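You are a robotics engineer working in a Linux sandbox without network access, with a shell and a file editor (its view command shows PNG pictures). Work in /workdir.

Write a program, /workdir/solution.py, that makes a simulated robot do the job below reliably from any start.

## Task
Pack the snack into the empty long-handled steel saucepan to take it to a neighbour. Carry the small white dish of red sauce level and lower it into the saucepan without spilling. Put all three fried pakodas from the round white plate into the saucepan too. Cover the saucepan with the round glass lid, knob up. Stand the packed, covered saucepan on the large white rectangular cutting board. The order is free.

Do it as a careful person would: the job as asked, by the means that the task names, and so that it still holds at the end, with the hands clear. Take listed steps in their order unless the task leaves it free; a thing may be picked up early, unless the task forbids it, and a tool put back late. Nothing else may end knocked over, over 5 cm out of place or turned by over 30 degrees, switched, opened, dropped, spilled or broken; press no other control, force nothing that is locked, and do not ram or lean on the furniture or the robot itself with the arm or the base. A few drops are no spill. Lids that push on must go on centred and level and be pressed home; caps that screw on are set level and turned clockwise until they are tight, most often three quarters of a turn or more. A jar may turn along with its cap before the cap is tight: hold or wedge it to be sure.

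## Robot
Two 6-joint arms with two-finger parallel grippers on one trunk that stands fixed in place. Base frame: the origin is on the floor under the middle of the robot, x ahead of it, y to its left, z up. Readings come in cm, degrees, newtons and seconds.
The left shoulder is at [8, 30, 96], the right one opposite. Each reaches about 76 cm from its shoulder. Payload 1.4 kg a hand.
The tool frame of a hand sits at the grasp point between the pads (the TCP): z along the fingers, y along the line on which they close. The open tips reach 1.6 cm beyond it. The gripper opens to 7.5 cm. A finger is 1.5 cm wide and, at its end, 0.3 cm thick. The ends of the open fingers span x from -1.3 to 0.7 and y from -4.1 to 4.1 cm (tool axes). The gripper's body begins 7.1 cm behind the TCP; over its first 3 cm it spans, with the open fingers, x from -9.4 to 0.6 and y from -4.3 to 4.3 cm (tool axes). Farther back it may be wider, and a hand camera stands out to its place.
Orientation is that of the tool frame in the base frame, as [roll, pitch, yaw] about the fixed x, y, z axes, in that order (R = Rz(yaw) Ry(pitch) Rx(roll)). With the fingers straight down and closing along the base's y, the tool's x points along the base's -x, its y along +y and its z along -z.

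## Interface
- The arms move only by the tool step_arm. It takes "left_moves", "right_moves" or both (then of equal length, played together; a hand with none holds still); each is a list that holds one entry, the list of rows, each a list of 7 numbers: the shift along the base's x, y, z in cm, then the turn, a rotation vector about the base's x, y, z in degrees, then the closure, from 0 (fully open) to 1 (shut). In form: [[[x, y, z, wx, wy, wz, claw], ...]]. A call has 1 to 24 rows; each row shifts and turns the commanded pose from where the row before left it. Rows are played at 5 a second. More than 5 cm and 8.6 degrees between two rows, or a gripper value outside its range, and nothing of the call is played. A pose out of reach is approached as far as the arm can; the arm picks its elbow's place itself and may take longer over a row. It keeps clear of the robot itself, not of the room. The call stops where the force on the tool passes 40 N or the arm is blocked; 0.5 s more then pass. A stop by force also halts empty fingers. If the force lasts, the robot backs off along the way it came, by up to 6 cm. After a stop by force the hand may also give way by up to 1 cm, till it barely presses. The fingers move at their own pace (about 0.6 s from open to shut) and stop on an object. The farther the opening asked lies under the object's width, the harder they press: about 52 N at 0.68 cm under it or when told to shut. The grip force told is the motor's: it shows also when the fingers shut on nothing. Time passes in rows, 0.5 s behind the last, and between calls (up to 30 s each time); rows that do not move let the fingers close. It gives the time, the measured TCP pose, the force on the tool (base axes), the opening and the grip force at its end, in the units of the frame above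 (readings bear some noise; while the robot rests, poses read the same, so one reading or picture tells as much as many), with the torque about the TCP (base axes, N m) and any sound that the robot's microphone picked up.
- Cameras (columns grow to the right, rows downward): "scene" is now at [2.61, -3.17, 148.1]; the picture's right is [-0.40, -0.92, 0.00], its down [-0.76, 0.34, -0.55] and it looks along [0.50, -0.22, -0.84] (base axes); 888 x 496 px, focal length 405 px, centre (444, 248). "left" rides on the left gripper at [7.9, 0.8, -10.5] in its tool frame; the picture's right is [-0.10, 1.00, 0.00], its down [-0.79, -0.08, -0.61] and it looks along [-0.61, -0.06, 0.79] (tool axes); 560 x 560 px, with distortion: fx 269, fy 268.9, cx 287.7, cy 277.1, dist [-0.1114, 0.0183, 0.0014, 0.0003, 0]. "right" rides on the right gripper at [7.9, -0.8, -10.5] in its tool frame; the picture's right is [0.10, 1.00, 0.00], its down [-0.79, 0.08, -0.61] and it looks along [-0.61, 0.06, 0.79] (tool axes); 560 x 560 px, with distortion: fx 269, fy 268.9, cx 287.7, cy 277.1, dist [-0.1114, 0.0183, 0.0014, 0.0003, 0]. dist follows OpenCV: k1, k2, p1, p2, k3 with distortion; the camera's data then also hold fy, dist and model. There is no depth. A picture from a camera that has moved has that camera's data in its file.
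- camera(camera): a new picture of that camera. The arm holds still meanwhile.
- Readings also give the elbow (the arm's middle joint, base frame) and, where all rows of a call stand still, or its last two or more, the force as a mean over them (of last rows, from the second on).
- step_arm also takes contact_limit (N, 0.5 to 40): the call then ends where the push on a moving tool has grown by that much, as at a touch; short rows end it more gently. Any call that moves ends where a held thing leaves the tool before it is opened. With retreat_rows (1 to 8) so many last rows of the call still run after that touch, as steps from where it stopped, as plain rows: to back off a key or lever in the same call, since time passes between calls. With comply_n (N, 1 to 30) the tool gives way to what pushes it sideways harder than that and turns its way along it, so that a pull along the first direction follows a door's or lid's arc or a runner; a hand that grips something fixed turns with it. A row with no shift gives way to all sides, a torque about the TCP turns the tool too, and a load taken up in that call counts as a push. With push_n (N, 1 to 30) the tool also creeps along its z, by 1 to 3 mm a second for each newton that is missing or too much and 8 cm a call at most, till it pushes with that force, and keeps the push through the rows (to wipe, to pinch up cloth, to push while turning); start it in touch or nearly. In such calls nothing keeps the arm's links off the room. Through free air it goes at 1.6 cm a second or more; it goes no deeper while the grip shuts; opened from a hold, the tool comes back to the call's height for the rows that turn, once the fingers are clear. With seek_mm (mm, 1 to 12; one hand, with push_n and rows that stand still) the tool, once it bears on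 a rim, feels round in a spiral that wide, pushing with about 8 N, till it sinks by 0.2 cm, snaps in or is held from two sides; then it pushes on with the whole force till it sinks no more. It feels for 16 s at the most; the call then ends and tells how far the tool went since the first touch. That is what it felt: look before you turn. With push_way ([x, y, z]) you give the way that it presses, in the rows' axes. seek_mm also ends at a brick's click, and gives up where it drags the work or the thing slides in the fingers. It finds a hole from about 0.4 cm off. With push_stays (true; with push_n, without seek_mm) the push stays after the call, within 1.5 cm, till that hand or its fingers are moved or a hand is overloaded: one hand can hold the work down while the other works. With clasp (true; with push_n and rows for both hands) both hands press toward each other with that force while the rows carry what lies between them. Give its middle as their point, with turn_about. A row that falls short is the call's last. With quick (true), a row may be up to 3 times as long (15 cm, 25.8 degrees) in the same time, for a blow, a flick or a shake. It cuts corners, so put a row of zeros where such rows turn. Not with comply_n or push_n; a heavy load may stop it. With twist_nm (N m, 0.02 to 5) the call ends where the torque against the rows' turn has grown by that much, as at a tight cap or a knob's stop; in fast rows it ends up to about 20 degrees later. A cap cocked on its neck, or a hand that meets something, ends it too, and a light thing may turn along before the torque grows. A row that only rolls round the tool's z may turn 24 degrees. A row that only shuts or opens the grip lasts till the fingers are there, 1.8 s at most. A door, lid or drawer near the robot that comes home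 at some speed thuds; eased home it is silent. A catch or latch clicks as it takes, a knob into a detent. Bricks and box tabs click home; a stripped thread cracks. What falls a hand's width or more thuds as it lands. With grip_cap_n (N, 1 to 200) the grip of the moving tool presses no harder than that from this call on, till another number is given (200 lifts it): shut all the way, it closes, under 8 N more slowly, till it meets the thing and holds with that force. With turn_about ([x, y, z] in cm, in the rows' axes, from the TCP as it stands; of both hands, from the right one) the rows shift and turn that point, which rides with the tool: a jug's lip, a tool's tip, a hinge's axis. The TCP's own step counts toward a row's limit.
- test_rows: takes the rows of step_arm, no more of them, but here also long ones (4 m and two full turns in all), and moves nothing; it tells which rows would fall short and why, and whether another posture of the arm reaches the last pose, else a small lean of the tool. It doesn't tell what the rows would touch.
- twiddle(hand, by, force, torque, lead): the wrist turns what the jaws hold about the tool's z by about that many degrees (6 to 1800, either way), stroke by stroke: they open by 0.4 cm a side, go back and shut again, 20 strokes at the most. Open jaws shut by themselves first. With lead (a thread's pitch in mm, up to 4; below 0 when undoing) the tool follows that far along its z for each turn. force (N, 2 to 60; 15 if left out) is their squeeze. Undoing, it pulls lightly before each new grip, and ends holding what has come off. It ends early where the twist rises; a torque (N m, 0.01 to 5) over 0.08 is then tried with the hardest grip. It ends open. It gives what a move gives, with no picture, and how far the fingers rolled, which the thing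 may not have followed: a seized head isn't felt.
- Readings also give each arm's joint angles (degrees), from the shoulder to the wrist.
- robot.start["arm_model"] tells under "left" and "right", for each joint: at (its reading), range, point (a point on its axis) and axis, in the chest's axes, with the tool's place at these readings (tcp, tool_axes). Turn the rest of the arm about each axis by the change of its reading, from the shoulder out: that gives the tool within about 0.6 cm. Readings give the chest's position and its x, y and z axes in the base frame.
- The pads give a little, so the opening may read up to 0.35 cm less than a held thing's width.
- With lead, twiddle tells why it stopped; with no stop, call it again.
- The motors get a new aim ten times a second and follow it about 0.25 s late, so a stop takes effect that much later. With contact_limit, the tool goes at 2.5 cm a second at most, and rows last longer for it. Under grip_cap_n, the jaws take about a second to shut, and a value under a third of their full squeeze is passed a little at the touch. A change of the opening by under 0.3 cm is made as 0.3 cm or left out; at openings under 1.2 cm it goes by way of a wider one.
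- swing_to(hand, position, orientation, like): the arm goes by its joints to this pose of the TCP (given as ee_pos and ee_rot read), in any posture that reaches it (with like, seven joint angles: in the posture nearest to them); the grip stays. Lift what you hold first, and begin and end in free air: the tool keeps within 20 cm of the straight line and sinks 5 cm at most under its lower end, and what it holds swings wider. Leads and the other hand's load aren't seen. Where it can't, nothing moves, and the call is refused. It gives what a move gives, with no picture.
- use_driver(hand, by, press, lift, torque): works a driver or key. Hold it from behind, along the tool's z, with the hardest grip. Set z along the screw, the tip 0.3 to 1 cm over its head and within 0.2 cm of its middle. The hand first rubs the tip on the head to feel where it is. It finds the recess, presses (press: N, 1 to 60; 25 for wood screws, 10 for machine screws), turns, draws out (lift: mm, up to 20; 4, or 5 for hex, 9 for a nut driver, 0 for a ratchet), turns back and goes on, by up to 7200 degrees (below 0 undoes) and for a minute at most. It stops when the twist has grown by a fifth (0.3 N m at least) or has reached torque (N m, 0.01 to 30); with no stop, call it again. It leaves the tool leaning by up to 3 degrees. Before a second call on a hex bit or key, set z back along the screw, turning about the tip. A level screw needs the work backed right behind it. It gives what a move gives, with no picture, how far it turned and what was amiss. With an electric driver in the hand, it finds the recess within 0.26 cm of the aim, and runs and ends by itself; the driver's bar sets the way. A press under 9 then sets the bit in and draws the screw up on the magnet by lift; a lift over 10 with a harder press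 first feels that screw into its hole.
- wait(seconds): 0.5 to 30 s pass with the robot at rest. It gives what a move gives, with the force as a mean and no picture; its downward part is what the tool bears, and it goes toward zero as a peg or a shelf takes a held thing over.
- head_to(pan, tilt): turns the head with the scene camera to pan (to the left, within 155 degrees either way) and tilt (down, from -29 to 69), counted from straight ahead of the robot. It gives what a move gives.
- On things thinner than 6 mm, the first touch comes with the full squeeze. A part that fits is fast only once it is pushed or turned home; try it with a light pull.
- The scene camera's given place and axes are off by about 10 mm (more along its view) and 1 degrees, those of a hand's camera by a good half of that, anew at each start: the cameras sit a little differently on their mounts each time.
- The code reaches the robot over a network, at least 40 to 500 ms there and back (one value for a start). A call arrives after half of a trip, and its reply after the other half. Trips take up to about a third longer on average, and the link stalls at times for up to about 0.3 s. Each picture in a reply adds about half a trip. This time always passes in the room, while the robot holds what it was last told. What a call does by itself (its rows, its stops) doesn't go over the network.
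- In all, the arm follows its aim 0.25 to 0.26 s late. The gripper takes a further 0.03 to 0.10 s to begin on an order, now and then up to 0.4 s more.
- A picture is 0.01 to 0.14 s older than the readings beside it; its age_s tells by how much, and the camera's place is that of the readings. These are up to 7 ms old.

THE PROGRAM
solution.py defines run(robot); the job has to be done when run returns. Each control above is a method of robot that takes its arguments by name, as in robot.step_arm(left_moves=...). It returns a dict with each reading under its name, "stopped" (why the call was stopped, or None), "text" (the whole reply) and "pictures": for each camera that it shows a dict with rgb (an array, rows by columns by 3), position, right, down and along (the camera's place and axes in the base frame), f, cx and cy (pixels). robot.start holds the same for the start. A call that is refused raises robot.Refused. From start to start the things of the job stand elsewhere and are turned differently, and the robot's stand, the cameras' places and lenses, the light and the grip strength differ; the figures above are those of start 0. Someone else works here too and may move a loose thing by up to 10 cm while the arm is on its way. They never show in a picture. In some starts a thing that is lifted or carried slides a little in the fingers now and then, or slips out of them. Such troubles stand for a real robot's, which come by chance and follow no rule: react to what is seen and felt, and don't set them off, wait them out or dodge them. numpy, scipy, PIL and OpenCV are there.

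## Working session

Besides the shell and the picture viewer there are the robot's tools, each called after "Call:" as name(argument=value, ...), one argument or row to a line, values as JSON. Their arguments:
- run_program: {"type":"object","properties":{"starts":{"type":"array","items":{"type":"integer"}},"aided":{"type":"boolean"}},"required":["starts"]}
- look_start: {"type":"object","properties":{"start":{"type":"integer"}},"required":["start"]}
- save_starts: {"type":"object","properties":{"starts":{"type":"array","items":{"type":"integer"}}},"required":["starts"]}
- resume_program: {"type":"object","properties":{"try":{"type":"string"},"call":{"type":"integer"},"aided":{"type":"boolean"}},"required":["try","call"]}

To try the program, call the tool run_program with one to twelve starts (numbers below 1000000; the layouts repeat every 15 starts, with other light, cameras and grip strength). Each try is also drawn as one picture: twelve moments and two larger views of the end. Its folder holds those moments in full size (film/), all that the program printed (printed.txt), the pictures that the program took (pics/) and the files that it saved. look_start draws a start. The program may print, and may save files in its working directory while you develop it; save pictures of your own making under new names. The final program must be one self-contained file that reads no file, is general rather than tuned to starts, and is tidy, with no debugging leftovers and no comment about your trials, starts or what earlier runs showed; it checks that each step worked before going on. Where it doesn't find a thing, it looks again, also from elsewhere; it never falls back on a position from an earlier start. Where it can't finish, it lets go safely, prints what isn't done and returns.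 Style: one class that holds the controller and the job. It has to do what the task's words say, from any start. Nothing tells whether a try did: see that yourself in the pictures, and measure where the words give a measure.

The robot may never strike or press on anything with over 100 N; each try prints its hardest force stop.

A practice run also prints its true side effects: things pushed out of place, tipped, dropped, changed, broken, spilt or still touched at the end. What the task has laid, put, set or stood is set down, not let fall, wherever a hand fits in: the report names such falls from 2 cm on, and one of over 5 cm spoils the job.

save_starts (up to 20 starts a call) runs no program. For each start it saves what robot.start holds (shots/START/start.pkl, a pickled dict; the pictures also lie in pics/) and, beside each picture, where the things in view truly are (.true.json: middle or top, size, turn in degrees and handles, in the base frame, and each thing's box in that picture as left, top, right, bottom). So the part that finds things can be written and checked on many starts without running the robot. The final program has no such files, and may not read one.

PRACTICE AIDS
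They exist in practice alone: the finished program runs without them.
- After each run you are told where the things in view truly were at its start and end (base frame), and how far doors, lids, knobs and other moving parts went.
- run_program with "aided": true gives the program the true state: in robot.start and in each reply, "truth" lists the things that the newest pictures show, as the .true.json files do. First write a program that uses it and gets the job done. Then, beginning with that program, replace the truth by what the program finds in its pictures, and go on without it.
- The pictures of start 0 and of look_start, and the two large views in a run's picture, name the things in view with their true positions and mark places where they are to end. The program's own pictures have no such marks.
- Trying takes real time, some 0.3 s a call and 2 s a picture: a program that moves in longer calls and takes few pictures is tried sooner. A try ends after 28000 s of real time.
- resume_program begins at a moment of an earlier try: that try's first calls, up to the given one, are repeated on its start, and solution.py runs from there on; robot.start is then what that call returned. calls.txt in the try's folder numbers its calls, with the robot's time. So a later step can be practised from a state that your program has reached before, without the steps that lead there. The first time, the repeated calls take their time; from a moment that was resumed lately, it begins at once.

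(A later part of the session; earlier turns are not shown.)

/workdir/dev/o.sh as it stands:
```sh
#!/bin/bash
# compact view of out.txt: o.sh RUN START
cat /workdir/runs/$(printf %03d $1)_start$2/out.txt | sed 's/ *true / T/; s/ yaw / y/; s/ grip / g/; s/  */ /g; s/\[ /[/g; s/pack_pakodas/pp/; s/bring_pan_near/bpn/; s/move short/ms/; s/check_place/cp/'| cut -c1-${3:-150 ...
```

```bash
cd /workdir; dev/o.sh 12 0 170 | sed -n 55,281p
```

```text
 pic 18 [55 106.7s] left pp/look_into_pan
 seen pan T[45.5 -1.73 91.9 ] y-153.0 tilt 0 [87.0, 96.7] err [-0.84 -0.23]
 pakodas 0
== take pakoda left
 pic 19 [57 113.4s] left pp/take/look_at
 pakodas 1 [47.7 25.66 88.97] err [-1.3 0.36]
[59 116.9s] ms 0.37 rot 0.5 left [47.33 26.23 92.65] gap 5.35 g0.1 F [6.0, -1.3, 0.6]
 pic 20 [60 116.9s] left pp/take/cp
 pakodas 1 [47.85 25.51 88.97] err [-1.15 0.21]
[63 121.2s] ms 0.21 rot 0.5 left [47.68 25.9 89.64] gap 5.35 g0.1 F [-0.4, 0.4, 0.9]
[64 124.3s] gap (0, 5) left [47.59 25.76 89.46] gap 2.64 g5.0 F [-0.61, 0.41, 1.55]
[65 126.2s] ms 0.42 rot 0.5 left [47.47 25.79 91.56] gap 2.64 g5.5 F [-4.0, 0.4, -2.5]
 pakoda T[48.2 25.9 91.4] y-45.0 tilt 50 [89.3, 93.5] err [-0.73 -0.11]
 pic 21 [66 126.2s] left pp/take
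== set_down pakoda ('pan',)
[69 135.4s] ms 0.16 rot 0.4 left [43.01 -0.46 100.08] gap 2.64 g4.7 F [-0.6, 1.4, -1.6]
 pakoda T[43.7 -0.3 99.4] y-53.0 tilt 77 [97.1, 101.7] err [-0.69 -0.16]
 pic 22 [70 135.4s] left pp/set_down/cp
 seen pan T[45.5 -1.73 91.9 ] y-153.0 tilt 0 [87.0, 96.7] err [-0.89 0.06]
[72 139.7s] ms 0.11 rot 0.2 left [44.73 2.47 92.19] gap 2.64 g4.8 F [3.7, -5.2, 0.7]
 pakoda T[45.3 2.5 91.5] y-54.0 tilt 77 [89.2, 93.8] err [-0.57 -0.03]
[75 143.5s] ms 0.16 rot 0.2 left [44.82 2.53 90.12] gap 2.64 g4.7 F [-4.4, 3.2, -0.3]
 pakoda T[45.5 2.6 89.5] y-54.0 tilt 77 [87.2, 91.9] err [-0.68 -0.07]
[76 145.0s] gap (3.4400000000000004,) left [45.01 2.44 90.41] gap 3.46 g0.1 F [-3.42, 3.31, 0.04]
 let go pakoda T[46.4 2.4 89.2] y-51.0 tilt 56 [87.1, 91.3] err [-1.39 0.04]
 pic 23 [79 150.2s] left pp/look_into_pan
 seen pan T[45.5 -1.73 91.9 ] y-153.0 tilt 0 [87.0, 96.7] err [-0.81 0.06]
 pakodas 1 [46.15 2.24 88.68] err [-0.25 -0.16]
== take pakoda left
 pic 24 [81 156.1s] left pp/take/look_at
 pakodas 1 [48. 18.01 88.97] err [-1. 0.71]
 seen dish T[62. 4. 88.5] y-90.0 tilt 0 [87.0, 90.0] err [-0.92 0.41]
[83 159.1s] ms 0.13 rot 0.2 left [48.05 18.48 93.09] gap 5.45 g0.1 F [1.4, -0.9, 0.2]
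 pic 25 [84 159.1s] left pp/take/cp
 pakodas 1 [48. 17.71 88.97] err [-1. 0.41]
[86 163.0s] ms 0.08 rot 0.2 left [48.16 18.14 89.71] gap 5.45 g0.1 F [-4.2, 2.3, -0.2]
[87 165.7s] gap (0, 12) left [48.16 18.14 89.67] gap 3.1 g10.6 F [-0.96, 0.98, 0.83]
 STOP 88 stopped in row 6 (left hand): the held thing left the tool; the commanded pose is now the measured one
Setback: the pakoda slipped out of the fingers
 pic 26 [91 176.1s] scene recover/survey
 seen board T[72. -25.1 87.5] y-90.0 tilt 0 [87.0, 88.1] (old) err [-0.59 0.25]
 seen plate T[51.5 21.3 88. ] y-90.0 tilt 0 [87.0, 89.0] (old) err [-0.95 0.03]
 pakodas 2 [54.23 21.4 88.96] err [-1.27 0.1 ] [48.23 16.75 88.96] err [-1.17 -0.15]
 seen pan T[45.5 -1.73 91.9 ] y-153.0 tilt 0 [87.0, 96.7] err [-1.02 0.02]
 seen dish T[62. 4. 88.5] y-90.0 tilt 0 [87.0, 90.0] err [-0.92 0.07]
 seen lid T[45.6 -46.4 89.9] y-20.0 tilt 0 [87.0, 92.8] err [-0.55 0.07]
 pic 27 [93 181.1s] left pp/look_into_pan
 seen pan T[45.5 -1.73 91.9 ] y-153.0 tilt 0 [87.0, 96.7] err [-0.94 -0.2 ]
 pakodas 1 [46.1 2.35 88.56] err [-0.3 -0.05]
== take pakoda left
 pic 28 [96 190.7s] left pp/take/look_at
 pakodas 1 [48.38 17.35 88.96] err [-1.02 0.45]
 seen dish T[62. 4. 88.5] y-90.0 tilt 0 [87.0, 90.0] err [-0.99 0.42]
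[98 194.1s] ms 0.17 rot 0.2 left [48.67 17.8 93.23] gap 5.38 g0.1 F [3.8, -3.1, 0.9]
 pic 29 [99 194.1s] left pp/take/cp
 pakodas 1 [48.38 17.2 88.96] err [-1.02 0.3 ]
[101 197.6s] ms 0.21 rot 0.5 left [48.57 17.71 89.81] gap 5.38 g0.0 F [0.9, -0.4, 0.8]
[102 200.4s] gap (0, 12) left [48.6 17.76 89.79] gap 2.66 g8.8 F [-0.5, 0.4, 0.73]
 STOP 103 stopped in row 6 (left hand): the held thing left the tool; the commanded pose is now the measured one
Setback: the pakoda slipped out of the fingers
 pic 30 [106 209.9s] scene recover/survey
 seen board T[72. -25.1 87.5] y-90.0 tilt 0 [87.0, 88.1] (old) err [-0.58 0.25]
 seen plate T[51.5 21.3 88. ] y-90.0 tilt 0 [87.0, 89.0] (old) err [-0.97 0. ]
 pakodas 2 [54.2 21.38 88.97] err [-1.3 0.08] [48.35 15.53 88.97] err [-1.05 -0.07]
 seen pan T[45.5 -1.73 91.9 ] y-153.0 tilt 0 [87.0, 96.7] err [-1.06 0.03]
 seen dish T[62. 4. 88.5] y-90.0 tilt 0 [87.0, 90.0] err [-0.98 0.11]
 seen lid T[45.6 -46.4 89.9] y-20.0 tilt 0 [87.0, 92.8] err [-0.52 0.09]
 pic 31 [108 214.7s] left pp/look_into_pan
 seen pan T[45.5 -1.73 91.9 ] y-153.0 tilt 0 [87.0, 96.7] err [-1.01 -0.23]
 pakodas 1 [46.04 2.32 88.57] err [-0.36 -0.08]
== take pakoda left
 pic 32 [111 224.2s] left pp/take/look_at
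 pakodas 1 [48.2 15.83 88.97] err [-1.2 0.23]
 seen dish T[62. 4. 88.5] y-90.0 tilt 0 [87.0, 90.0] err [-1.05 0.35]
[114 228.7s] ms 0.09 rot 0.3 left [48.32 16.32 93.88] gap 5.4 g0.1 F [3.7, -0.8, 0.5]
 pic 33 [115 228.7s] left pp/take/cp
 pakodas 1 [48.35 15.68 88.97] err [-1.05 0.08]
[117 232.5s] ms 0.11 rot 0.4 left [48.59 16.19 90.53] gap 5.4 g0.0 F [-4.5, 0.4, 0.0]
[118 235.6s] gap (0, 12) left [48.46 16.24 90.28] gap 3.12 g11.2 F [-3.43, 0.77, 0.33]
[120 238.9s] ms 0.06 rot 0.2 left [48.57 16.16 92.82] gap 3.12 g11.6 F [1.2, -1.0, -2.4]
 pakoda T[49.6 15.5 91.5] y-130.0 tilt 11 [89.9, 93.1] err [-1.03 0.66]
 pic 34 [121 238.9s] left pp/take
== set_down pakoda ('pan',)
[123 246.6s] ms 0.05 rot 0.2 left [43.58 -0.5 100.48] gap 3.12 g11.7 F [-3.1, 4.8, -2.3]
 pakoda T[44.6 -0.9 98.9] y-144.0 tilt 6 [97.5, 100.3] err [-1.02 0.4 ]
 pic 35 [124 246.6s] left pp/set_down/cp
 seen pan T[45.5 -1.73 91.9 ] y-153.0 tilt 0 [87.0, 96.7] err [-1.08 0. ]
[127 252.6s] ms 0.26 rot 0.4 left [49.61 0.46 91.76] gap 3.12 g11.6 F [0.6, -1.0, 1.2]
 pakoda T[50.4 0. 90.2] y-144.0 tilt 6 [88.7, 91.6] err [-0.79 0.46]
[130 257.0s] ms 0.25 rot 0.6 left [49.68 0.35 89.93] gap 2.64 g11.1 F [-4.2, 3.0, -0.5]
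 pakoda T[50.1 -0.3 89. ] y-146.0 tilt 33 [86.8, 91.3] err [-0.42 0.65]
[131 258.5s] gap (3.4400000000000004,) left [49.81 0.25 90.02] gap 3.43 g0.1 F [-1.67, 1.18, 0.96]
 let go pakoda T[50.3 -0.5 88.7] y-151.0 tilt 0 [87.5, 89.8] err [-0.49 0.75]
 pic 36 [134 263.9s] left pp/look_into_pan
 seen pan T[45.5 -1.73 91.9 ] y-153.0 tilt 0 [87.0, 96.7] err [-0.96 0.07]
 pakodas 2 [48.62 0.17 88.74] err [-0.98 0.07] [45.17 2.57 88.74] err [-0.73 -0.33]
== take pakoda left
 pic 37 [136 268.0s] left pp/take/look_at
 pakodas 1 [54.35 21.83 88.97] err [-1.15 0.53]
 seen dish T[62. 4. 88.5] y-90.0 tilt 0 [87.0, 90.0] err [-1. 0.34]
[138 271.7s] ms 0.04 rot 0.4 left [54.49 22.29 93.15] gap 5.45 g0.1 F [-6.8, 0.7, -1.6]
 pic 38 [139 271.7s] left pp/take/cp
 pakodas 1 [54.5 21.83 88.97] err [-1. 0.53]
[140 274.1s] ms 0.22 rot 0.8 left [54.61 22.18 89.84] gap 5.42 g0.1 F [8.7, -2.1, 5.0]
[141 276.8s] gap (0, 30) left [54.81 22.14 89.77] gap 2.76 g26.9 F [1.4, -0.24, 1.72]
[142 278.7s] ms 0.52 rot 0.5 left [54.44 22.32 91.65] gap 2.76 g26.9 F [-3.9, 0.2, -1.9]
 pakoda T[55.4 21.4 90.8] y-93.0 tilt 2 [89.5, 92.1] err [-0.96 0.92]
 pic 39 [143 278.7s] left pp/take
== set_down pakoda ('pan',)
 STOP 144 stopped in row 11 (left hand): the held thing left the tool; the commanded pose is now the measured one
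Setback: the pakoda slipped out of the fingers
 pic 40 [146 288.0s] scene recover/survey
 seen board T[72. -25.1 87.5] y-90.0 tilt 0 [87.0, 88.1] (old) err [-0.58 0.28]
 seen plate T[51.5 21.3 88. ] y-90.0 tilt 0 [87.0, 89.0] (old) err [-0.98 0.01]
 pakodas 1 [45.04 19.13 88.97] err [-0.96 -0.17]
 seen pan T[45.5 -1.73 91.9 ] y-153.0 tilt 0 [87.0, 96.7] err [-1.09 0.06]
 seen dish T[62. 4. 88.5] y-90.0 tilt 0 [87.0, 90.0] err [-1.01 0.14]
 seen lid T[45.6 -46.4 89.9] y-20.0 tilt 0 [87.0, 92.8] err [-0.5 0.1]
 pic 41 [148 293.0s] left pp/look_into_pan
 seen pan T[45.5 -1.73 91.9 ] y-153.0 tilt 0 [87.0, 96.7] err [-1.02 -0.2 ]
 pakodas 2 [48.72 -0.2 88.62] err [-0.88 -0.3 ] [45.57 2.8 88.58] err [-0.33 -0.1 ]
== take pakoda left
 pic 42 [150 297.0s] left pp/take/look_at
 pakodas 1 [45.34 19.43 88.97] err [-0.66 0.13]
 seen dish T[62. 4. 88.5] y-90.0 tilt 0 [87.0, 90.0] err [-0.89 0.31]
 seen plate T[51.5 21.3 88. ] y-90.0 tilt 0 [87.0, 89.0] err [-0.98 0.32]
[153 302.3s] ms 0.27 rot 0.5 left [44.74 19.23 92.77] gap 5.45 g0.1 F [-3.9, 1.2, -1.7]
 pic 43 [154 302.3s] left pp/take/cp
 pakodas 1 [45.04 19.13 88.97] err [-0.96 -0.17]
[158 307.7s] ms 0.26 rot 0.7 left [44.79 18.89 89.62] gap 5.45 g0.1 F [2.7, -0.1, 4.1]
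[159 310.2s] gap (0, 30) left [44.44 18.93 89.6 ] gap 2.59 g26.9 F [0.14, 0.52, 2.75]
[161 313.5s] ms 0.13 rot 0.7 left [44.53 18.8 91.87] gap 2.59 g27.3 F [-4.7, 1.4, -2.0]
 pakoda T[45.8 19.1 91.1] y-171.0 tilt 149 [89.0, 93.1] err [-1.27 -0.3 ]
 pic 44 [162 313.5s] left pp/take
== set_down pakoda ('pan',)
[165 322.3s] ms 0.21 rot 0.4 left [43.36 -0.19 100.28] gap 2.59 g26.8 F [-4.1, 3.2, -1.5]
 pakoda T[44.9 -0.6 99.6] y56.0 tilt 119 [97.3, 102.0] err [-1.54 0.41]
 pic 45 [166 322.3s] left pp/set_down/cp
 seen pan T[45.5 -1.73 91.9 ] y-153.0 tilt 0 [87.0, 96.7] err [-1.16 -0.13]
[168 327.1s] ms 0.25 rot 0.4 left [49.1 -3.63 92.33] gap 2.59 g26.8 F [-4.6, 2.3, -1.2]
 pakoda T[50.5 -4.2 91.6] y55.0 tilt 119 [89.2, 94.0] err [-1.4 0.57]
[172 332.4s] ms 0.31 rot 0.5 left [49.23 -3.51 90.21] gap 2.57 g26.6 F [-0.2, 0.5, 1.5]
 pakoda T[50.7 -4. 89.5] y55.0 tilt 118 [87.1, 91.9] err [-1.47 0.49]
[173 333.8s] gap (3.37,) left [49.26 -3.52 90.39] gap 3.36 g0.1 F [0.72, -0.81, 1.51]
 let go pakoda T[51.3 -3.9 88.5] y72.0 tilt 155 [86.4, 90.5] err [-2.04 0.38]
 pic 46 [176 339.5s] left pp/look_into_pan
 seen pan T[45.5 -1.73 91.9 ] y-153.0 tilt 0 [87.0, 96.7] err [-1.08 0.14]
 pakodas 3 [48.63 -0.04 88.65] err [-0.97 -0.24] [48.33 -3.64 88.63] err [-1.07 -0.14] [45.18 2.65 88.67] err [-0.72 -0.25]
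== take dish left
 pic 47 [178 344.4s] left pack_dish/take/look_at
 seen dish T[62. 4. 88.5] y-90.0 tilt 0 [87.0, 90.0] err [-1. 0.11]
[181 349.0s] ms 0.37 rot 0.3 left [60.84 8.39 93.22] gap 2.16 g0.0 F [7.3, -2.2, -0.5]
 pic 48 [182 349.0s] left pack_dish/take/cp
 seen dish T[62. 4. 88.5] y-90.0 tilt 0 [87.0, 90.0] err [-1.08 -0.17]
[183 351.0s] ms 0.15 rot 0.4 left [60.5 8.08 91.23] gap 2.16 g0.2 F [9.2, -1.6, 1.2]
[184 352.5s] gap (0, 60) left [60.5 8.05 91.28] gap 0.36 g52.3 F [1.61, -0.3, -0.45]
[185 354.4s] ms 0.68 rot 0.4 left [60.29 8.19 94.1 ] gap 0.36 g52.0 F [-6.9, 2.8, -3.0]
 dish T[61.6 4.3 91.2] y-94.0 tilt 4 [89.4, 93.1] 
 pic 49 [186 354.4s] left pack_dish/take
== set_down dish ('plate',)
[189 362.1s] ms 0.24 rot 0.4 left [50.19 25.6 93.5 ] gap 0.36 g51.8 F [3.9, -1.1, -1.1]
 dish T[51.4 21.4 90.7] y-95.0 tilt 4 [88.8, 92.5] 
 pic 50 [190 362.1s] left pack_dish/set_down/cp
 seen plate T[51.5 21.3 88. ] y-89.0 tilt 0 [87.0, 89.0] err [-0.91 0.07]
[192 365.4s] landed 0.57 [-0.51 -0.05 0.57] left [49.79 25.57 92.25] gap 0.36 g51.9 F [0.5, -0.6, -2.7]
 dish T[51. 21.5 89.4] y-94.0 tilt 4 [87.6, 91.3] 
[193 366.8s] gap (1.6600000000000001,) left [49.98 25.56 92.48] gap 1.66 g0.1 F [-1.5, -0.05, -2.33]
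 let go dish T[51. 21.6 89.1] y-94.0 tilt 0 [87.6, 90.6] err [-0.94 -0.27]
== take dish left
 pic 51 [196 370.8s] left pack_dish/take/look_at
 seen dish T[51. 21.6 89.1] y-94.0 tilt 0 [87.6, 90.6] err [-1.11 -0.17]
[198 374.9s] ms 0.21 rot 0.2 left [50.11 25.63 93.98] gap 2.16 g0.1 F [4.2, 0.1, -0.4]
 pic 52 [199 374.9s] left pack_dish/take/cp
 seen dish T[51. 21.6 89.1] y-94.0 tilt 0 [87.6, 90.6] err [-1.09 0.13]
[201 378.1s] ms 0.05 rot 0.5 left [50.17 26.02 91.55] gap 2.16 g0.0 F [2.5, -0.5, 0.8]
[202 379.5s] gap (0, 60) left [50.12 25.98 91.6 ] gap 0.36 g52.3 F [-1.71, -0.63, 0.13]
[203 381.2s] ms 0.60 rot 0.6 left [49.91 26.07 93.3 ] gap 0.36 g52.0 F [-3.9, -0.4, -3.0]
 dish T[50.6 22. 90.6] y-97.0 tilt 3 [88.9, 92.4] 
 pic 53 [204 381.2s] left pack_dish/take
== set_down dish ('pan',)
[207 390.8s] ms 0.27 rot 0.4 left [44.37 3.22 101.63] gap 0.36 g52.0 F [5.5, -3.6, 2.3]
 dish T[44.7 -0.6 98.7] y-104.0 tilt 4 [96.9, 100.6] 
 pic 54 [208 390.8s] left pack_dish/set_down/cp
 seen pan T[45.5 -1.73 91.9 ] y-153.0 tilt 0 [87.0, 96.7] err [-1.18 -0.14]
[210 395.4s] ms 0.10 rot 0.2 left [44.3 -0.77 93.23] gap 0.36 g52.6 F [-1.7, 0.3, -0.2]
 dish T[44.6 -4.6 90.4] y-104.0 tilt 4 [88.6, 92.2] 
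[212 398.5s] landed 0.73 [0.32 -0.17 0.73] left [44.68 -0.88 91.72] gap 0.36 g52.1 F [4.2, -3.7, 2.2]
 dish T[44.9 -4.9 89.1] y-104.0 tilt 1 [87.4, 90.7] 
[213 400.0s] gap (1.6600000000000001,) left [44.68 -0.85 91.71] gap 1.66 g0.0 F [3.82, -3.22, 1.5]
 let go dish T[44.9 -4.9 89. ] y-104.0 tilt 0 [87.5, 90.5] err [-1.03 -0.16]
 pic 55 [216 405.5s] left pack_dish/look_into_pan
 seen pan T[45.5 -1.73 91.9 ] y-153.0 tilt 0 [87.0, 96.7] err [-1.05 -0.23]
 pakodas 2 [48.94 -0.52 88.59] err [-0.66 -0.72] [45.79 2.63 88.57] err [-0.11 -0.27]
 seen dish T[44.9 -4.9 89. ] y-104.0 tilt 0 [87.5, 90.5] err [-1.03 -0.16]
== take pan right
 pic 56 [219 417.7s] right stand_on_board/take/look_at
 seen pan T[45.5 -1.73 91.9 ] y-153.0 tilt 0 [87.0, 96.7] err [-0.98 0.09]
[221 423.5s] ms 0.32 rot 0.5 right [39.53 5.04 99.49] gap 3.96 g0.1 F [4.0, 4.1, 1.0]
 pic 57 [222 423.5s] right stand_on_board/take/cp
 seen pan T[45.5 -1.73 91.9 ] y-153.0 tilt 0 [87.0, 96.7] err [-1.04 0.07]
[226 429.6s] ms 0.13 rot 0.0 right [39.49 5.15 95.23] gap 3.96 g0.0 F [-0.4, -1.2, -0.6]
[227 431.3s] gap (0, 60) right [39.41 5.35 95.26] gap 0.55 g52.3 F [-1.72, -3.77, -0.02]
[231 438.0s] ms 0.65 rot 0.7 right [39.71 5.36 96.93] gap 0.55 g52.1 F [2.2, 1.6, -8.4]
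 pan T[45.4 -1.33 93.7 ] y-153.0 tilt 4 [88.3, 99.2] 
== set_down pan ('board',)
 STOP 232 stopped in row 14 (right hand): the held thing left the tool; the commanded pose is now the measured one
Setback: the pan slipped out of the fingers
 pic 58 [234 445.8s] scene recover/survey
 seen board T[72. -25.1 87.5] y-90.0 tilt 0 [87.0, 88.1] (old) err [-0.59 0.21]
 seen plate T[51.5 21.3 88. ] y-89.0 tilt 0 [87.0, 89.0] (old) err [-0.97 -0.02]
 pakodas 0
 seen pan T[50.79 -6.04 91.9 ] y-162.0 tilt 0 [87.0, 96.7] err [-1.16 0.16]
 seen lid T[45.6 -46.4 89.9] y-20.0 tilt 0 [87.0, 92.8] err [-0.56 0.08]
== take pan right
 pic 59 [236 452.6s] right stand_on_board/take/look_at
 seen pan T[50.79 -6.04 91.9 ] y-162.0 tilt 0 [87.0, 96.7] err [-0.92 0.21]
[238 458.0s] ms 0.21 rot 0.2 right [46.94 2.13 99.61] gap 4.01 g0.1 F [0.5, -1.0, 1.2]
 pic 60 [239 458.0s] right stand_on_board/take/cp
 seen pan T[50.79 -6.04 91.9 ] y-162.0 tilt 0 [87.0, 96.7] err [-0.94 0.15]
[240 460.5s] ms 0.18 rot 0.1 right [47.24 2.22 95.38] gap 4.01 g0.1 F [0.1, 0.9, 2.2]
[241 461.9s] gap (0, 60) right [47.38 2.27 95.44] gap 0.74 g52.4 F [-0.48, -0.74, 1.79]
[245 468.9s] ms 0.79 rot 1.1 right [47.25 2.41 96.96] gap 0.74 g52.1 F [-0.2, -0.3, -8.5]
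 pan T[51. -5.46 93.5 ] y-160.0 tilt 2 [88.0, 99.1] 
== set_down pan ('board',)
 STOP 246 stopped in row 9 (right hand): the held thing left the tool; the commanded pose is now the measured one
Setback: the pan slipped out of the fingers
END 476.8 calls 247 pics 61 cpu 52.859015011000004
```

```bash
cd /workdir; ls runs/012_start0 runs/012_start0/film; cat runs/012_start0/printed.txt | tail -30; sed -n '225,250p' runs/012_start0/calls.txt | cut -c1-200; dev/o.sh 12 0 170 | sed -n 1,55p
```

```text
runs/012_start0:
calls.txt
film
film.png
log.pkl
out.txt
pics
printed.txt
solution.py

runs/012_start0/film:
00_0s.png
01_19s.png
02_48s.png
03_69s.png
04_93s.png
05_133s.png
06_176s.png
07_222s.png
08_279s.png
09_340s.png
10_422s.png
11_477s.png
Traceback (most recent call last):
  File "solution.py", line 1549, in run
    print('END',b.reading['time_s'],'calls',b.spy.calls,'pics',len(b.spy.log),'cpu',time.process_time()-t);b.save()
                                                                                                           ~~~~~~^^
  File "solution.py", line 1543, in save
    pickle.dump(dict(start=s.spy.start,log=s.spy.log,moves=s.spy.moves,wall=s.spy.wall,mount=s.mount,end={k:v for k,v in vars(s).items() if k not in('robot','spy')}),open('log.pkl','wb'))
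    ~~~~~~~~~~~^^^^^^^^^^^^^^^^^^^^^^^^^^^^^^^^^^^^^^^^^^^^^^^^^^^^^^^^^^^^^^^^^^^^^^^^^^^^^^^^^^^^^^^^^^^^^^^^^^^^^^^^^^^^^^^^^^^^^^^^^^^^^^^^^^^^^^^^^^^^^^^^^^^^^^^^^^^^^^^^^^^^^^^^^^^^
AttributeError: Can't get local object 'main.<locals>.bt'
225 428.6 s step_arm
226 429.6 s step_arm
227 431.3 s step_arm
228 433.2 s step_arm
229 434.9 s step_arm
230 436.5 s step_arm
231 438.0 s step_arm
232 441.6 s step_arm
233 445.8 s step_arm
234 446.0 s camera
235 452.6 s step_arm
236 452.7 s camera
237 456.9 s step_arm
238 458.0 s step_arm
239 458.2 s camera
240 460.5 s step_arm
241 461.9 s step_arm
242 463.8 s step_arm
243 465.5 s step_arm
244 467.2 s step_arm
245 468.9 s step_arm
246 471.8 s step_arm
247 476.8 s step_arm
 pic 0 [3 5.8s] left prepare/calibrate_mount
 pic 1 [4 5.8s] right prepare/calibrate_mount
 pic 2 [6 8.6s] left prepare
 pic 3 [7 8.6s] right prepare
 pic 4 [9 10.8s] left prepare
 pic 5 [10 10.8s] right prepare
 pic 6 [12 13.1s] left prepare
 pic 7 [13 13.1s] right prepare
 pic 8 [16 18.7s] scene survey
 seen board T[72. -25.1 87.5] y-90.0 tilt 0 [87.0, 88.1] (old) err [0.24 -1.1 ]
 seen plate T[51.5 21.3 88. ] y-90.0 tilt 0 [87.0, 89.0] (old) err [0.18 -1.21]
 pakodas 3 [48.91 16.12 88.64] err [-0.09 -1.18] [48.91 23.92 88.64] err [-0.09 -1.38] [55.36 20.02 88.64] err [-0.14 -1.28]
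 seen pan T[45.42 -7.16 91.9 ] y172.0 tilt 0 [87.0, 96.7] err [-0.31 -0.92]
 seen dish T[62. 4. 88.5] y-90.0 tilt 0 [87.0, 90.0] err [0.07 -1.14]
 seen lid T[45.6 -46.4 89.9] y-20.0 tilt 0 [87.0, 92.8] err [-0.16 -0.91]
 pic 9 [18 25.8s] left calibrate/look_at
 seen plate T[51.5 21.3 88. ] y-90.0 tilt 0 [87.0, 89.0] err [-0.1 -0.49]
 seen dish T[62. 4. 88.5] y-90.0 tilt 0 [87.0, 90.0] err [-0.11 -0.32]
 pic 10 [20 30.6s] left calibrate/look_at
 seen plate T[51.5 21.3 88. ] y-90.0 tilt 0 [87.0, 89.0] err [-0.01 -0.3 ]
 seen dish T[62. 4. 88.5] y-90.0 tilt 0 [87.0, 90.0] err [0.08 -0.31]
 pic 11 [22 34.5s] left calibrate/look_at
 seen pan T[45.42 -7.16 91.9 ] y172.0 tilt 0 [87.0, 96.7] err [-1.1 -0.39]
 seen dish T[62. 4. 88.5] y-90.0 tilt 0 [87.0, 90.0] err [-0.82 -0.54]
 pic 12 [25 42.9s] right calibrate/look_at
 seen lid T[45.6 -46.4 89.9] y-20.0 tilt 0 [87.0, 92.8] err [0.14 0.08]
 pic 13 [27 48.1s] right calibrate/look_at
 seen lid T[45.6 -46.4 89.9] y-20.0 tilt 0 [87.0, 92.8] err [-0.1 -0.23]
 pic 14 [29 53.9s] right calibrate/look_at
 seen pan T[45.42 -7.16 91.9 ] y172.0 tilt 0 [87.0, 96.7] err [-0.82 0.23]
 pic 15 [31 58.4s] scene calibrate/survey
 seen board T[72. -25.1 87.5] y-90.0 tilt 0 [87.0, 88.1] (old) err [-0.45 0.09]
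 seen plate T[51.5 21.3 88. ] y-90.0 tilt 0 [87.0, 89.0] (old) err [-0.73 -0.07]
 pakodas 3 [48. 17.11 88.97] err [-1. -0.19] [48. 25.06 88.97] err [-1. -0.24] [54.45 21.16 88.97] err [-1.05 -0.14]
 seen pan T[45.42 -7.16 91.9 ] y172.0 tilt 0 [87.0, 96.7] err [-0.9 0.05]
 seen dish T[62. 4. 88.5] y-90.0 tilt 0 [87.0, 90.0] err [-0.67 -0.02]
 seen lid T[45.6 -46.4 89.9] y-20.0 tilt 0 [87.0, 92.8] err [-0.52 0.01]
== take pan right
 pic 16 [33 64.0s] right pp/bpn/take/look_at
 seen pan T[45.42 -7.16 91.9 ] y172.0 tilt 0 [87.0, 96.7] err [-0.93 0.23]
[36 69.4s] ms 0.10 rot 0.2 right [48.87 -14.34 99.73] gap 3.96 g0.1 F [3.0, 1.6, 0.7]
 pic 17 [37 69.4s] right pp/bpn/take/cp
 seen pan T[45.42 -7.16 91.9 ] y172.0 tilt 0 [87.0, 96.7] err [-0.97 -0. ]
[39 73.5s] ms 0.05 rot 0.6 right [48.79 -14.3 95.19] gap 3.96 g0.0 F [0.9, -0.1, 1.3]
[40 75.0s] gap (0, 60) right [48.76 -14.45 94.84] gap 0.65 g51.8 F [-1.52, 0.24, 1.21]
[43 80.4s] ms 0.68 rot 1.3 right [48.85 -14.45 96.83] gap 0.65 g51.8 F [1.4, 0.3, -7.0]
 pan T[45.25 -7.47 94.6 ] y174.0 tilt 4 [88.4, 100.8] 
== set_down pan ()
[47 88.5s] ms 0.08 rot 0.3 right [51.91 -4.78 97.53] gap 0.65 g51.7 F [1.8, -0.3, -7.0]
 pan T[45.46 -1.56 94.9 ] y-154.0 tilt 4 [89.0, 100.9] 
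[50 94.1s] landed -0.14 [0.22 -0.45 -0.14] right [52.17 -5.22 95.02] gap 0.65 g51.4 F [-1.3, -1.2, 1.8]
 pan T[45.66 -1.86 92.4 ] y-154.0 tilt 2 [86.8, 97.9] 
[51 95.5s] gap (3.25,) right [52.09 -5.12 94.99] gap 3.24 g0.0 F [-1.1, -0.38, 1.65]
 let go pan T[45.5 -1.73 91.9 ] y-153.0 tilt 0 [87.0, 96.7] err [-0.88 0.27]
 pic 18 [55 106.7s] left pp/look_into_pan
```

View /workdir/runs/012_start0/film.png

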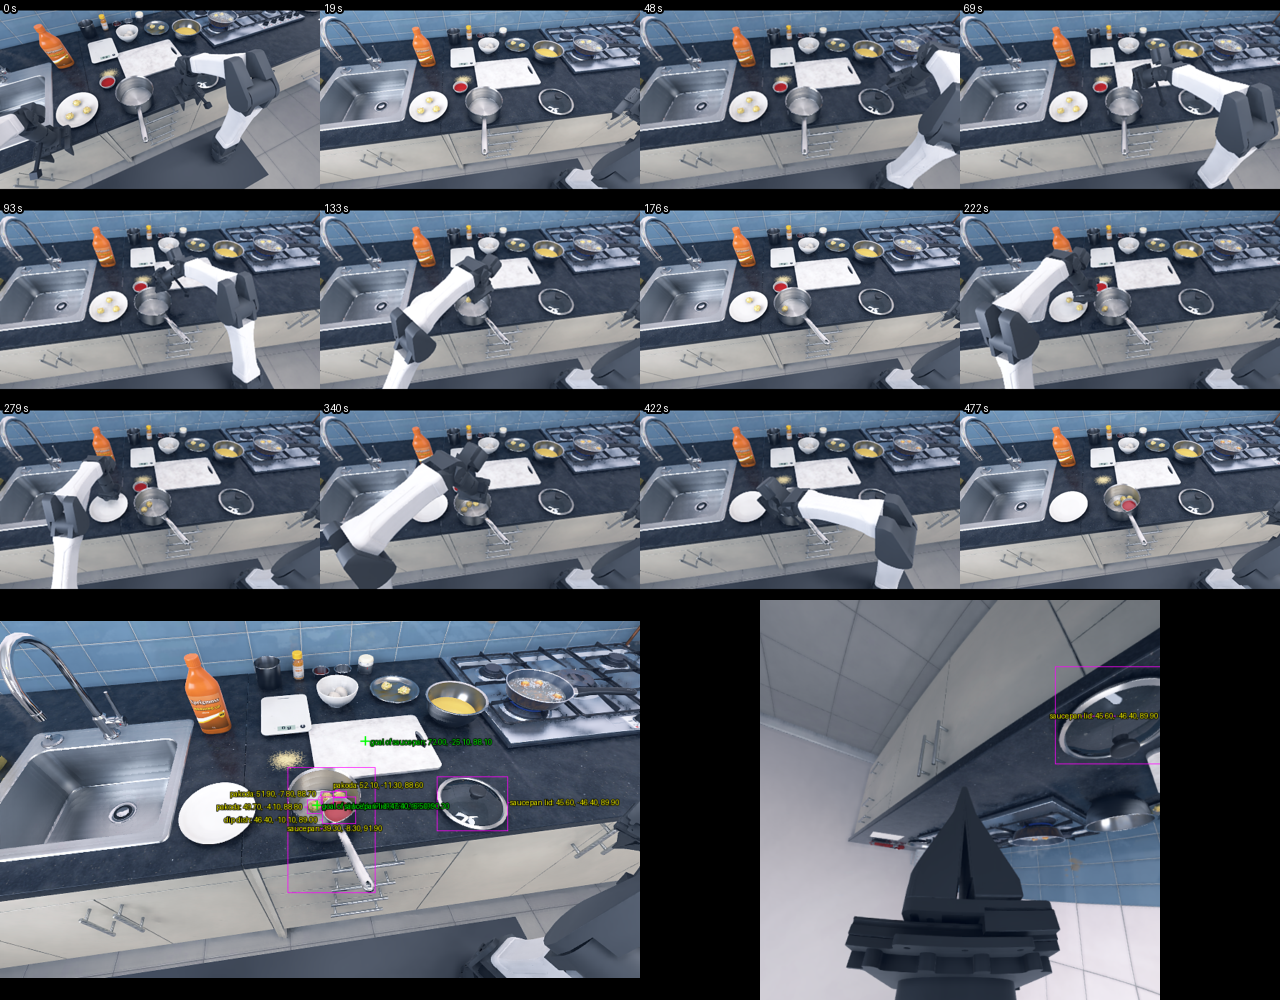

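```bash
cd /workdir; ls runs/012_start0/pics | tail -20; for s in 5 8 13 14; do echo == $s; dev/o.sh 12 $s 150 | grep -A22 "== take pan" | tail -24| grep -v pic; done
```

```text
229_left.json
229_left.png
232_left.json
232_left.png
238_left.json
238_left.png
242_left.json
242_left.png
251_left.json
251_left.png
254_right.json
254_right.png
258_right.json
258_right.png
271_scene.json
271_scene.png
273_right.json
273_right.png
276_right.json
276_right.png
== 5
--
== take pan right
 seen pan T[42.93 -1.53 91.9 ] y-46.0 tilt 0 [87.0, 96.7] err [0.76 -0.68]
 seen dish T[44.9 -4.2 89. ] y170.0 tilt 0 [87.5, 90.5] err [0.82 -0.58]
[181 361.7s] ms 0.26 rot 0.3 right [38.73 4.55 99.07] gap 4.03 g0.0 F [0.1, 0.1, -2.3]
 seen pan T[42.93 -1.53 91.9 ] y-46.0 tilt 0 [87.0, 96.7] err [0.61 -0.53]
[184 366.6s] ms 0.20 rot 0.4 right [38.53 4.71 94.57] gap 4.03 g0.1 F [0.3, -1.3, 0.7]
[185 368.2s] gap (0, 60) right [38.52 4.84 94.61] gap 0.65 g53.0 F [0.37, -1.09, 1.99]
[189 375.6s] ms 1.00 rot 1.7 right [38.46 4.68 95.89] gap 0.65 g53.1 F [-0.2, -0.6, -9.4]
 pan T[42.54 -1.53 93.7 ] y-47.0 tilt 4 [87.6, 99.8] 
== set_down pan ('board',)
[195 389.9s] ms 0.42 rot 0.5 right [66.63 -21.74 97.57] gap 0.65 g52.6 F [15.7, 1.6, -4.7]
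 pan T[68.73 -28.8 94.5 ] y-63.0 tilt 3 [89.0, 99.9] 
 NOT SEEN board T[72. -25.1 87.5] y-90.0 tilt 0 [87.0, 88.1] err [0.85 -1.69]
 seen board T[72. -25.1 87.5] y-90.0 tilt 0 [87.0, 88.1] err [0.79 -1.67]
[199 398.0s] landed 0.33 [-0.12 -0.11 0.33] right [66.31 -21.97 95.96] gap 0.65 g52.7 F [-12.0, -1.7, -1.7]
 pan T[68.29 -28.98 93.2 ] y-65.0 tilt 2 [88.0, 98.4] 
[200 400.5s] gap (3.25,) right [66.39 -21.92 96.1 ] gap 3.26 g0.0 F [-3.06, -0.26, -1.09]
 let go pan T[68.22 -28.92 93. ] y-66.0 tilt 0 [88.1, 97.8] err [0.76 -1.05]
== 8
--
== take pan right
 seen pan T[44.83 -0.34 91.9 ] y-43.0 tilt 0 [87.0, 96.7] err [-0.15 0.43]
[187 384.8s] ms 0.37 rot 0.2 right [39.57 6.65 99.12] gap 4.0 g0.0 F [0.9, -1.2, -2.8]
 seen pan T[44.83 -0.34 91.9 ] y-43.0 tilt 0 [87.0, 96.7] err [-0.06 0.46]
[190 389.2s] ms 0.25 rot 0.1 right [39.68 6.76 94.72] gap 4.0 g0.1 F [-0.9, -1.3, 1.0]
[191 391.1s] gap (0, 60) right [39.69 6.94 94.71] gap 0.58 g56.3 F [-0.98, -1.84, 1.73]
[195 398.5s] ms 0.93 rot 1.2 right [39.58 6.97 96.11] gap 0.58 g56.0 F [0.1, -1.1, -8.7]
 pan T[44.23 -0.23 94.2 ] y-44.0 tilt 5 [87.7, 100.6] 
== set_down pan ('board',)
 STOP 200 stopped in row 4 (right hand): the arm was blocked; the commanded pose is now the measured one
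[200 413.1s] ms 2.35 rot 4.7 right [66.29 -20.67 95.95] gap 0.54 g56.3 F [-1.7, -0.1, -2.3]
 pan T[67.59 -29.3 93.3 ] y-68.0 tilt 2 [88.0, 98.6] 
 seen board T[72. -25.1 87.5] y-90.0 tilt 0 [87.0, 88.1] err [0.71 0.33]
[203 417.3s] landed 0.03 [-0.28 0.53 0.03] right [67.05 -20.6 95.73] gap 0.54 g55.6 F [4.8, 1.0, 3.5]
 pan T[68.56 -29.06 93.4 ] y-67.0 tilt 2 [88.0, 98.9] 
[204 419.0s] gap (3.14,) right [68.1 -21.31 96.41] gap 3.14 g0.1 F [5.12, 0.89, 1.61]
 let go pan T[68.66 -29.16 93. ] y-67.0 tilt 0 [88.1, 97.8] err [0.45 0.37]
 seen pan T[68.66 -29.16 93. ] y-67.0 tilt 0 [88.1, 97.8] err [0.19 0.73]
== take lid right
== 13
--
== take pan right
 seen pan T[45.09 -0.65 91.9 ] y-150.0 tilt 0 [87.0, 96.7] err [-0.29 0.18]
[203 397.8s] ms 0.04 rot 0.5 right [39.83 6.22 99.73] gap 3.99 g0.1 F [0.3, 1.1, -0.7]
 seen pan T[45.09 -0.65 91.9 ] y-150.0 tilt 0 [87.0, 96.7] err [0.02 0.17]
[207 403.4s] ms 0.24 rot 0.3 right [40.05 6.26 95.01] gap 3.99 g0.0 F [-2.1, -2.1, -0.1]
[208 404.9s] gap (0, 60) right [39.97 6.47 95.04] gap 0.67 g50.1 F [-2.12, -1.91, 1.23]
[212 412.0s] ms 0.79 rot 1.1 right [40.17 6.25 96.53] gap 0.65 g50.4 F [1.4, 1.6, -8.5]
 pan T[45.31 -0.73 93.8 ] y-149.0 tilt 5 [88.1, 99.5] 
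== set_down pan ('board',)
[218 427.4s] ms 0.71 rot 0.9 right [62.07 -22.97 97.53] gap 0.65 g49.6 F [0.5, 0.2, -9.5]
 pan T[69.18 -27.99 94.4 ] y-126.0 tilt 3 [89.0, 99.8] 
 seen board T[72. -20.1 87.5] y-90.0 tilt 0 [87.0, 88.1] err [0.1 0.53]
[221 433.7s] landed 0.17 [-0.45 0.04 0.17] right [61.59 -22.95 96.11] gap 0.65 g50.0 F [-0.4, -0.3, 0.9]
 pan T[68.68 -27.99 93.1 ] y-126.0 tilt 3 [87.5, 98.7] 
[222 435.7s] gap (3.25,) right [61.6 -22.92 96.13] gap 3.25 g0.0 F [1.39, -0.13, -0.08]
 let go pan T[68.88 -27.99 93. ] y-126.0 tilt 0 [88.1, 97.8] err [0.03 0.84]
 seen pan T[68.88 -27.99 93. ] y-126.0 tilt 0 [88.1, 97.8] err [-0. 0.81]
 seen board T[72. -20.1 87.5] y-90.0 tilt 0 [87.0, 88.1] err [0.16 0.76]
== take lid right
== 14
--
== take pan right
 seen pan T[44.45 -1.4 91.9 ] y-161.0 tilt 0 [87.0, 96.7] err [-0.4 0.34]
 seen dish T[46.7 0.7 89. ] y53.0 tilt 0 [87.5, 90.5] err [-0.26 0.55]
[183 364.7s] ms 0.32 rot 0.5 right [49.23 -7.74 99.49] gap 3.98 g0.0 F [5.7, 2.3, 1.1]
 seen pan T[44.45 -1.4 91.9 ] y-161.0 tilt 0 [87.0, 96.7] err [-0.27 0.22]
[186 369.1s] ms 0.18 rot 0.2 right [49.19 -7.78 95.09] gap 3.98 g0.0 F [-0.8, -0.2, 1.1]
[187 370.7s] gap (0, 60) right [49.5 -7.97 95.09] gap 0.7 g55.0 F [-1.09, 0.2, 1.72]
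[191 378.2s] ms 0.82 rot 1.2 right [49.34 -7.84 96.57] gap 0.7 g55.1 F [-1.1, -0.2, -10.1]
 pan T[44.3 -1.66 94.1 ] y-160.0 tilt 4 [87.8, 100.3] 
== set_down pan ('board',)
[196 390.4s] ms 0.31 rot 0.5 right [64.74 -33.94 98.12] gap 0.7 g54.7 F [-2.6, 0.5, -8.1]
 pan T[69.41 -27.44 95. ] y128.0 tilt 3 [89.1, 101.0] 
 NOT SEEN board T[72. -20.1 87.5] y-90.0 tilt 0 [87.0, 88.1] err [0.08 0.68]
 seen board T[72. -20.1 87.5] y-90.0 tilt 0 [87.0, 88.1] err [0.09 0.69]
[200 397.6s] landed 0.35 [0.25 -0.18 0.35] right [64.94 -34.08 96.48] gap 0.7 g54.8 F [-4.5, 0.1, -1.8]
 pan T[69.62 -27.35 93.5 ] y129.0 tilt 3 [87.9, 99.0] 
[201 399.8s] gap (3.3,) right [64.93 -33.91 96.54] gap 3.3 g0.0 F [-1.85, 0.6, -0.5]
 let go pan T[69.44 -27.16 93. ] y130.0 tilt 0 [88.1, 97.8] err [0.14 0.1 ]
```

```bash
cd /workdir; ls runs; grep -c "left the tool" runs/*/out.txt | grep -v ":0"; dev/o.sh 11 0 150 | grep -v -E "pic|seen" | sed -n 1,200p | grep -E "==|STOP|Setback|gap \(0|END| T\[" | head -120
```

```text
002_start0
003_start9
004_start0
004_start14
004_start2
004_start5
004_start7
004_start8
005_start0
005_start2
005_start7
005_start8
006_start5
007_start0
008_start0
009_start0
010_start0
011_start0
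011_start4
011_start9
012_start0
012_start1
012_start13
012_start14
012_start2
012_start5
012_start8
012_start9
runs/011_start0/out.txt:2
runs/011_start4/out.txt:1
runs/011_start9/out.txt:2
runs/012_start0/out.txt:5
 NOT SEEN plate T[51.5 21.3 88. ] y-90.0 tilt 0 [87.0, 89.0] (old) err [-51.5 -21.3]
 NOT SEEN board T[72. -25.1 87.5] y-90.0 tilt 0 [87.0, 88.1] (old) err [-72. 25.1]
 NOT SEEN pan T[45.42 -7.16 91.9 ] y172.0 tilt 0 [87.0, 96.7] err [-45.42 7.16]
 NOT SEEN dish T[62. 4. 88.5] y-90.0 tilt 0 [87.0, 90.0] err [-62. -4.]
 NOT SEEN lid T[45.6 -46.4 89.9] y-20.0 tilt 0 [87.0, 92.8] err [-45.6 46.4]
== take pan right
[46 85.2s] gap (0, 60) right [48.9 -14.66 95.15] gap 0.67 g52.1 F [-2.55, -0.22, 0.95]
 pan T[45.52 -7.36 94.7 ] y172.0 tilt 4 [88.6, 100.8] 
== set_down pan ()
 pan T[45.52 -0.99 94.8 ] y-155.0 tilt 4 [88.7, 100.9] 
 pan T[45.48 -1.12 92.6 ] y-156.0 tilt 3 [86.7, 98.4] 
== take pakoda left
[70 133.9s] gap (0, 4) left [47.8 25.65 90.18] gap 3.34 g4.4 F [-0.74, 0.22, 0.56]
 pakoda T[48.8 25.4 90.5] y-90.0 tilt 1 [89.2, 91.8] err [-1.3 0.3]
== set_down pakoda ('pan',)
 pakoda T[44.2 0. 99. ] y-64.0 tilt 24 [96.9, 101.2] err [-1.08 0.33]
 pakoda T[41.1 -2.7 91. ] y-64.0 tilt 24 [88.9, 93.2] err [-1.19 0.39]
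 pakoda T[41.1 -2.7 89.1] y-64.0 tilt 24 [86.9, 91.2] err [-1.14 0.42]
== take pakoda left
[92 178.3s] gap (0, 4) left [47.87 17.31 89.73] gap 3.12 g7.7 F [2.05, 0.13, 0.64]
 pakoda T[48.7 17.3 90.3] y-93.0 tilt 0 [89.1, 91.5] err [-1.15 0.08]
== set_down pakoda ('pan',)
 STOP 94 stopped in row 10 (left hand): the held thing left the tool; the commanded pose is now the measured one
Setback: the pakoda slipped out of the fingers
 NOT SEEN pan T[45.28 -1.02 91.9 ] y-156.0 tilt 0 [87.0, 96.7] err [-1.08 0.19]
Setback: the saucepan isn't where it was
== take pakoda left
[117 229.2s] gap (0, 4) left [51.59 22.86 90.07] gap 3.07 g4.3 F [-0.31, 0.42, 0.55]
 pakoda T[52.7 22.8 90.9] y-92.0 tilt 1 [89.6, 92.2] err [-1.31 0.12]
== set_down pakoda ('pan',)
 STOP 119 stopped in row 7 (left hand): the held thing left the tool; the commanded pose is now the measured one
Setback: the pakoda slipped out of the fingers
 NOT SEEN pan T[45.28 -1.02 91.9 ] y-156.0 tilt 0 [87.0, 96.7] err [-1.13 0.22]
Setback: the saucepan isn't where it was
 NOT SEEN pan T[45.28 -1.02 91.9 ] y-156.0 tilt 0 [87.0, 96.7] err [-1.14 0.22]
Setback: the saucepan isn't where it was
 NOT SEEN pan T[45.28 -1.02 91.9 ] y-156.0 tilt 0 [87.0, 96.7] err [-1.14 0.22]
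Setback: the saucepan isn't where it was
```

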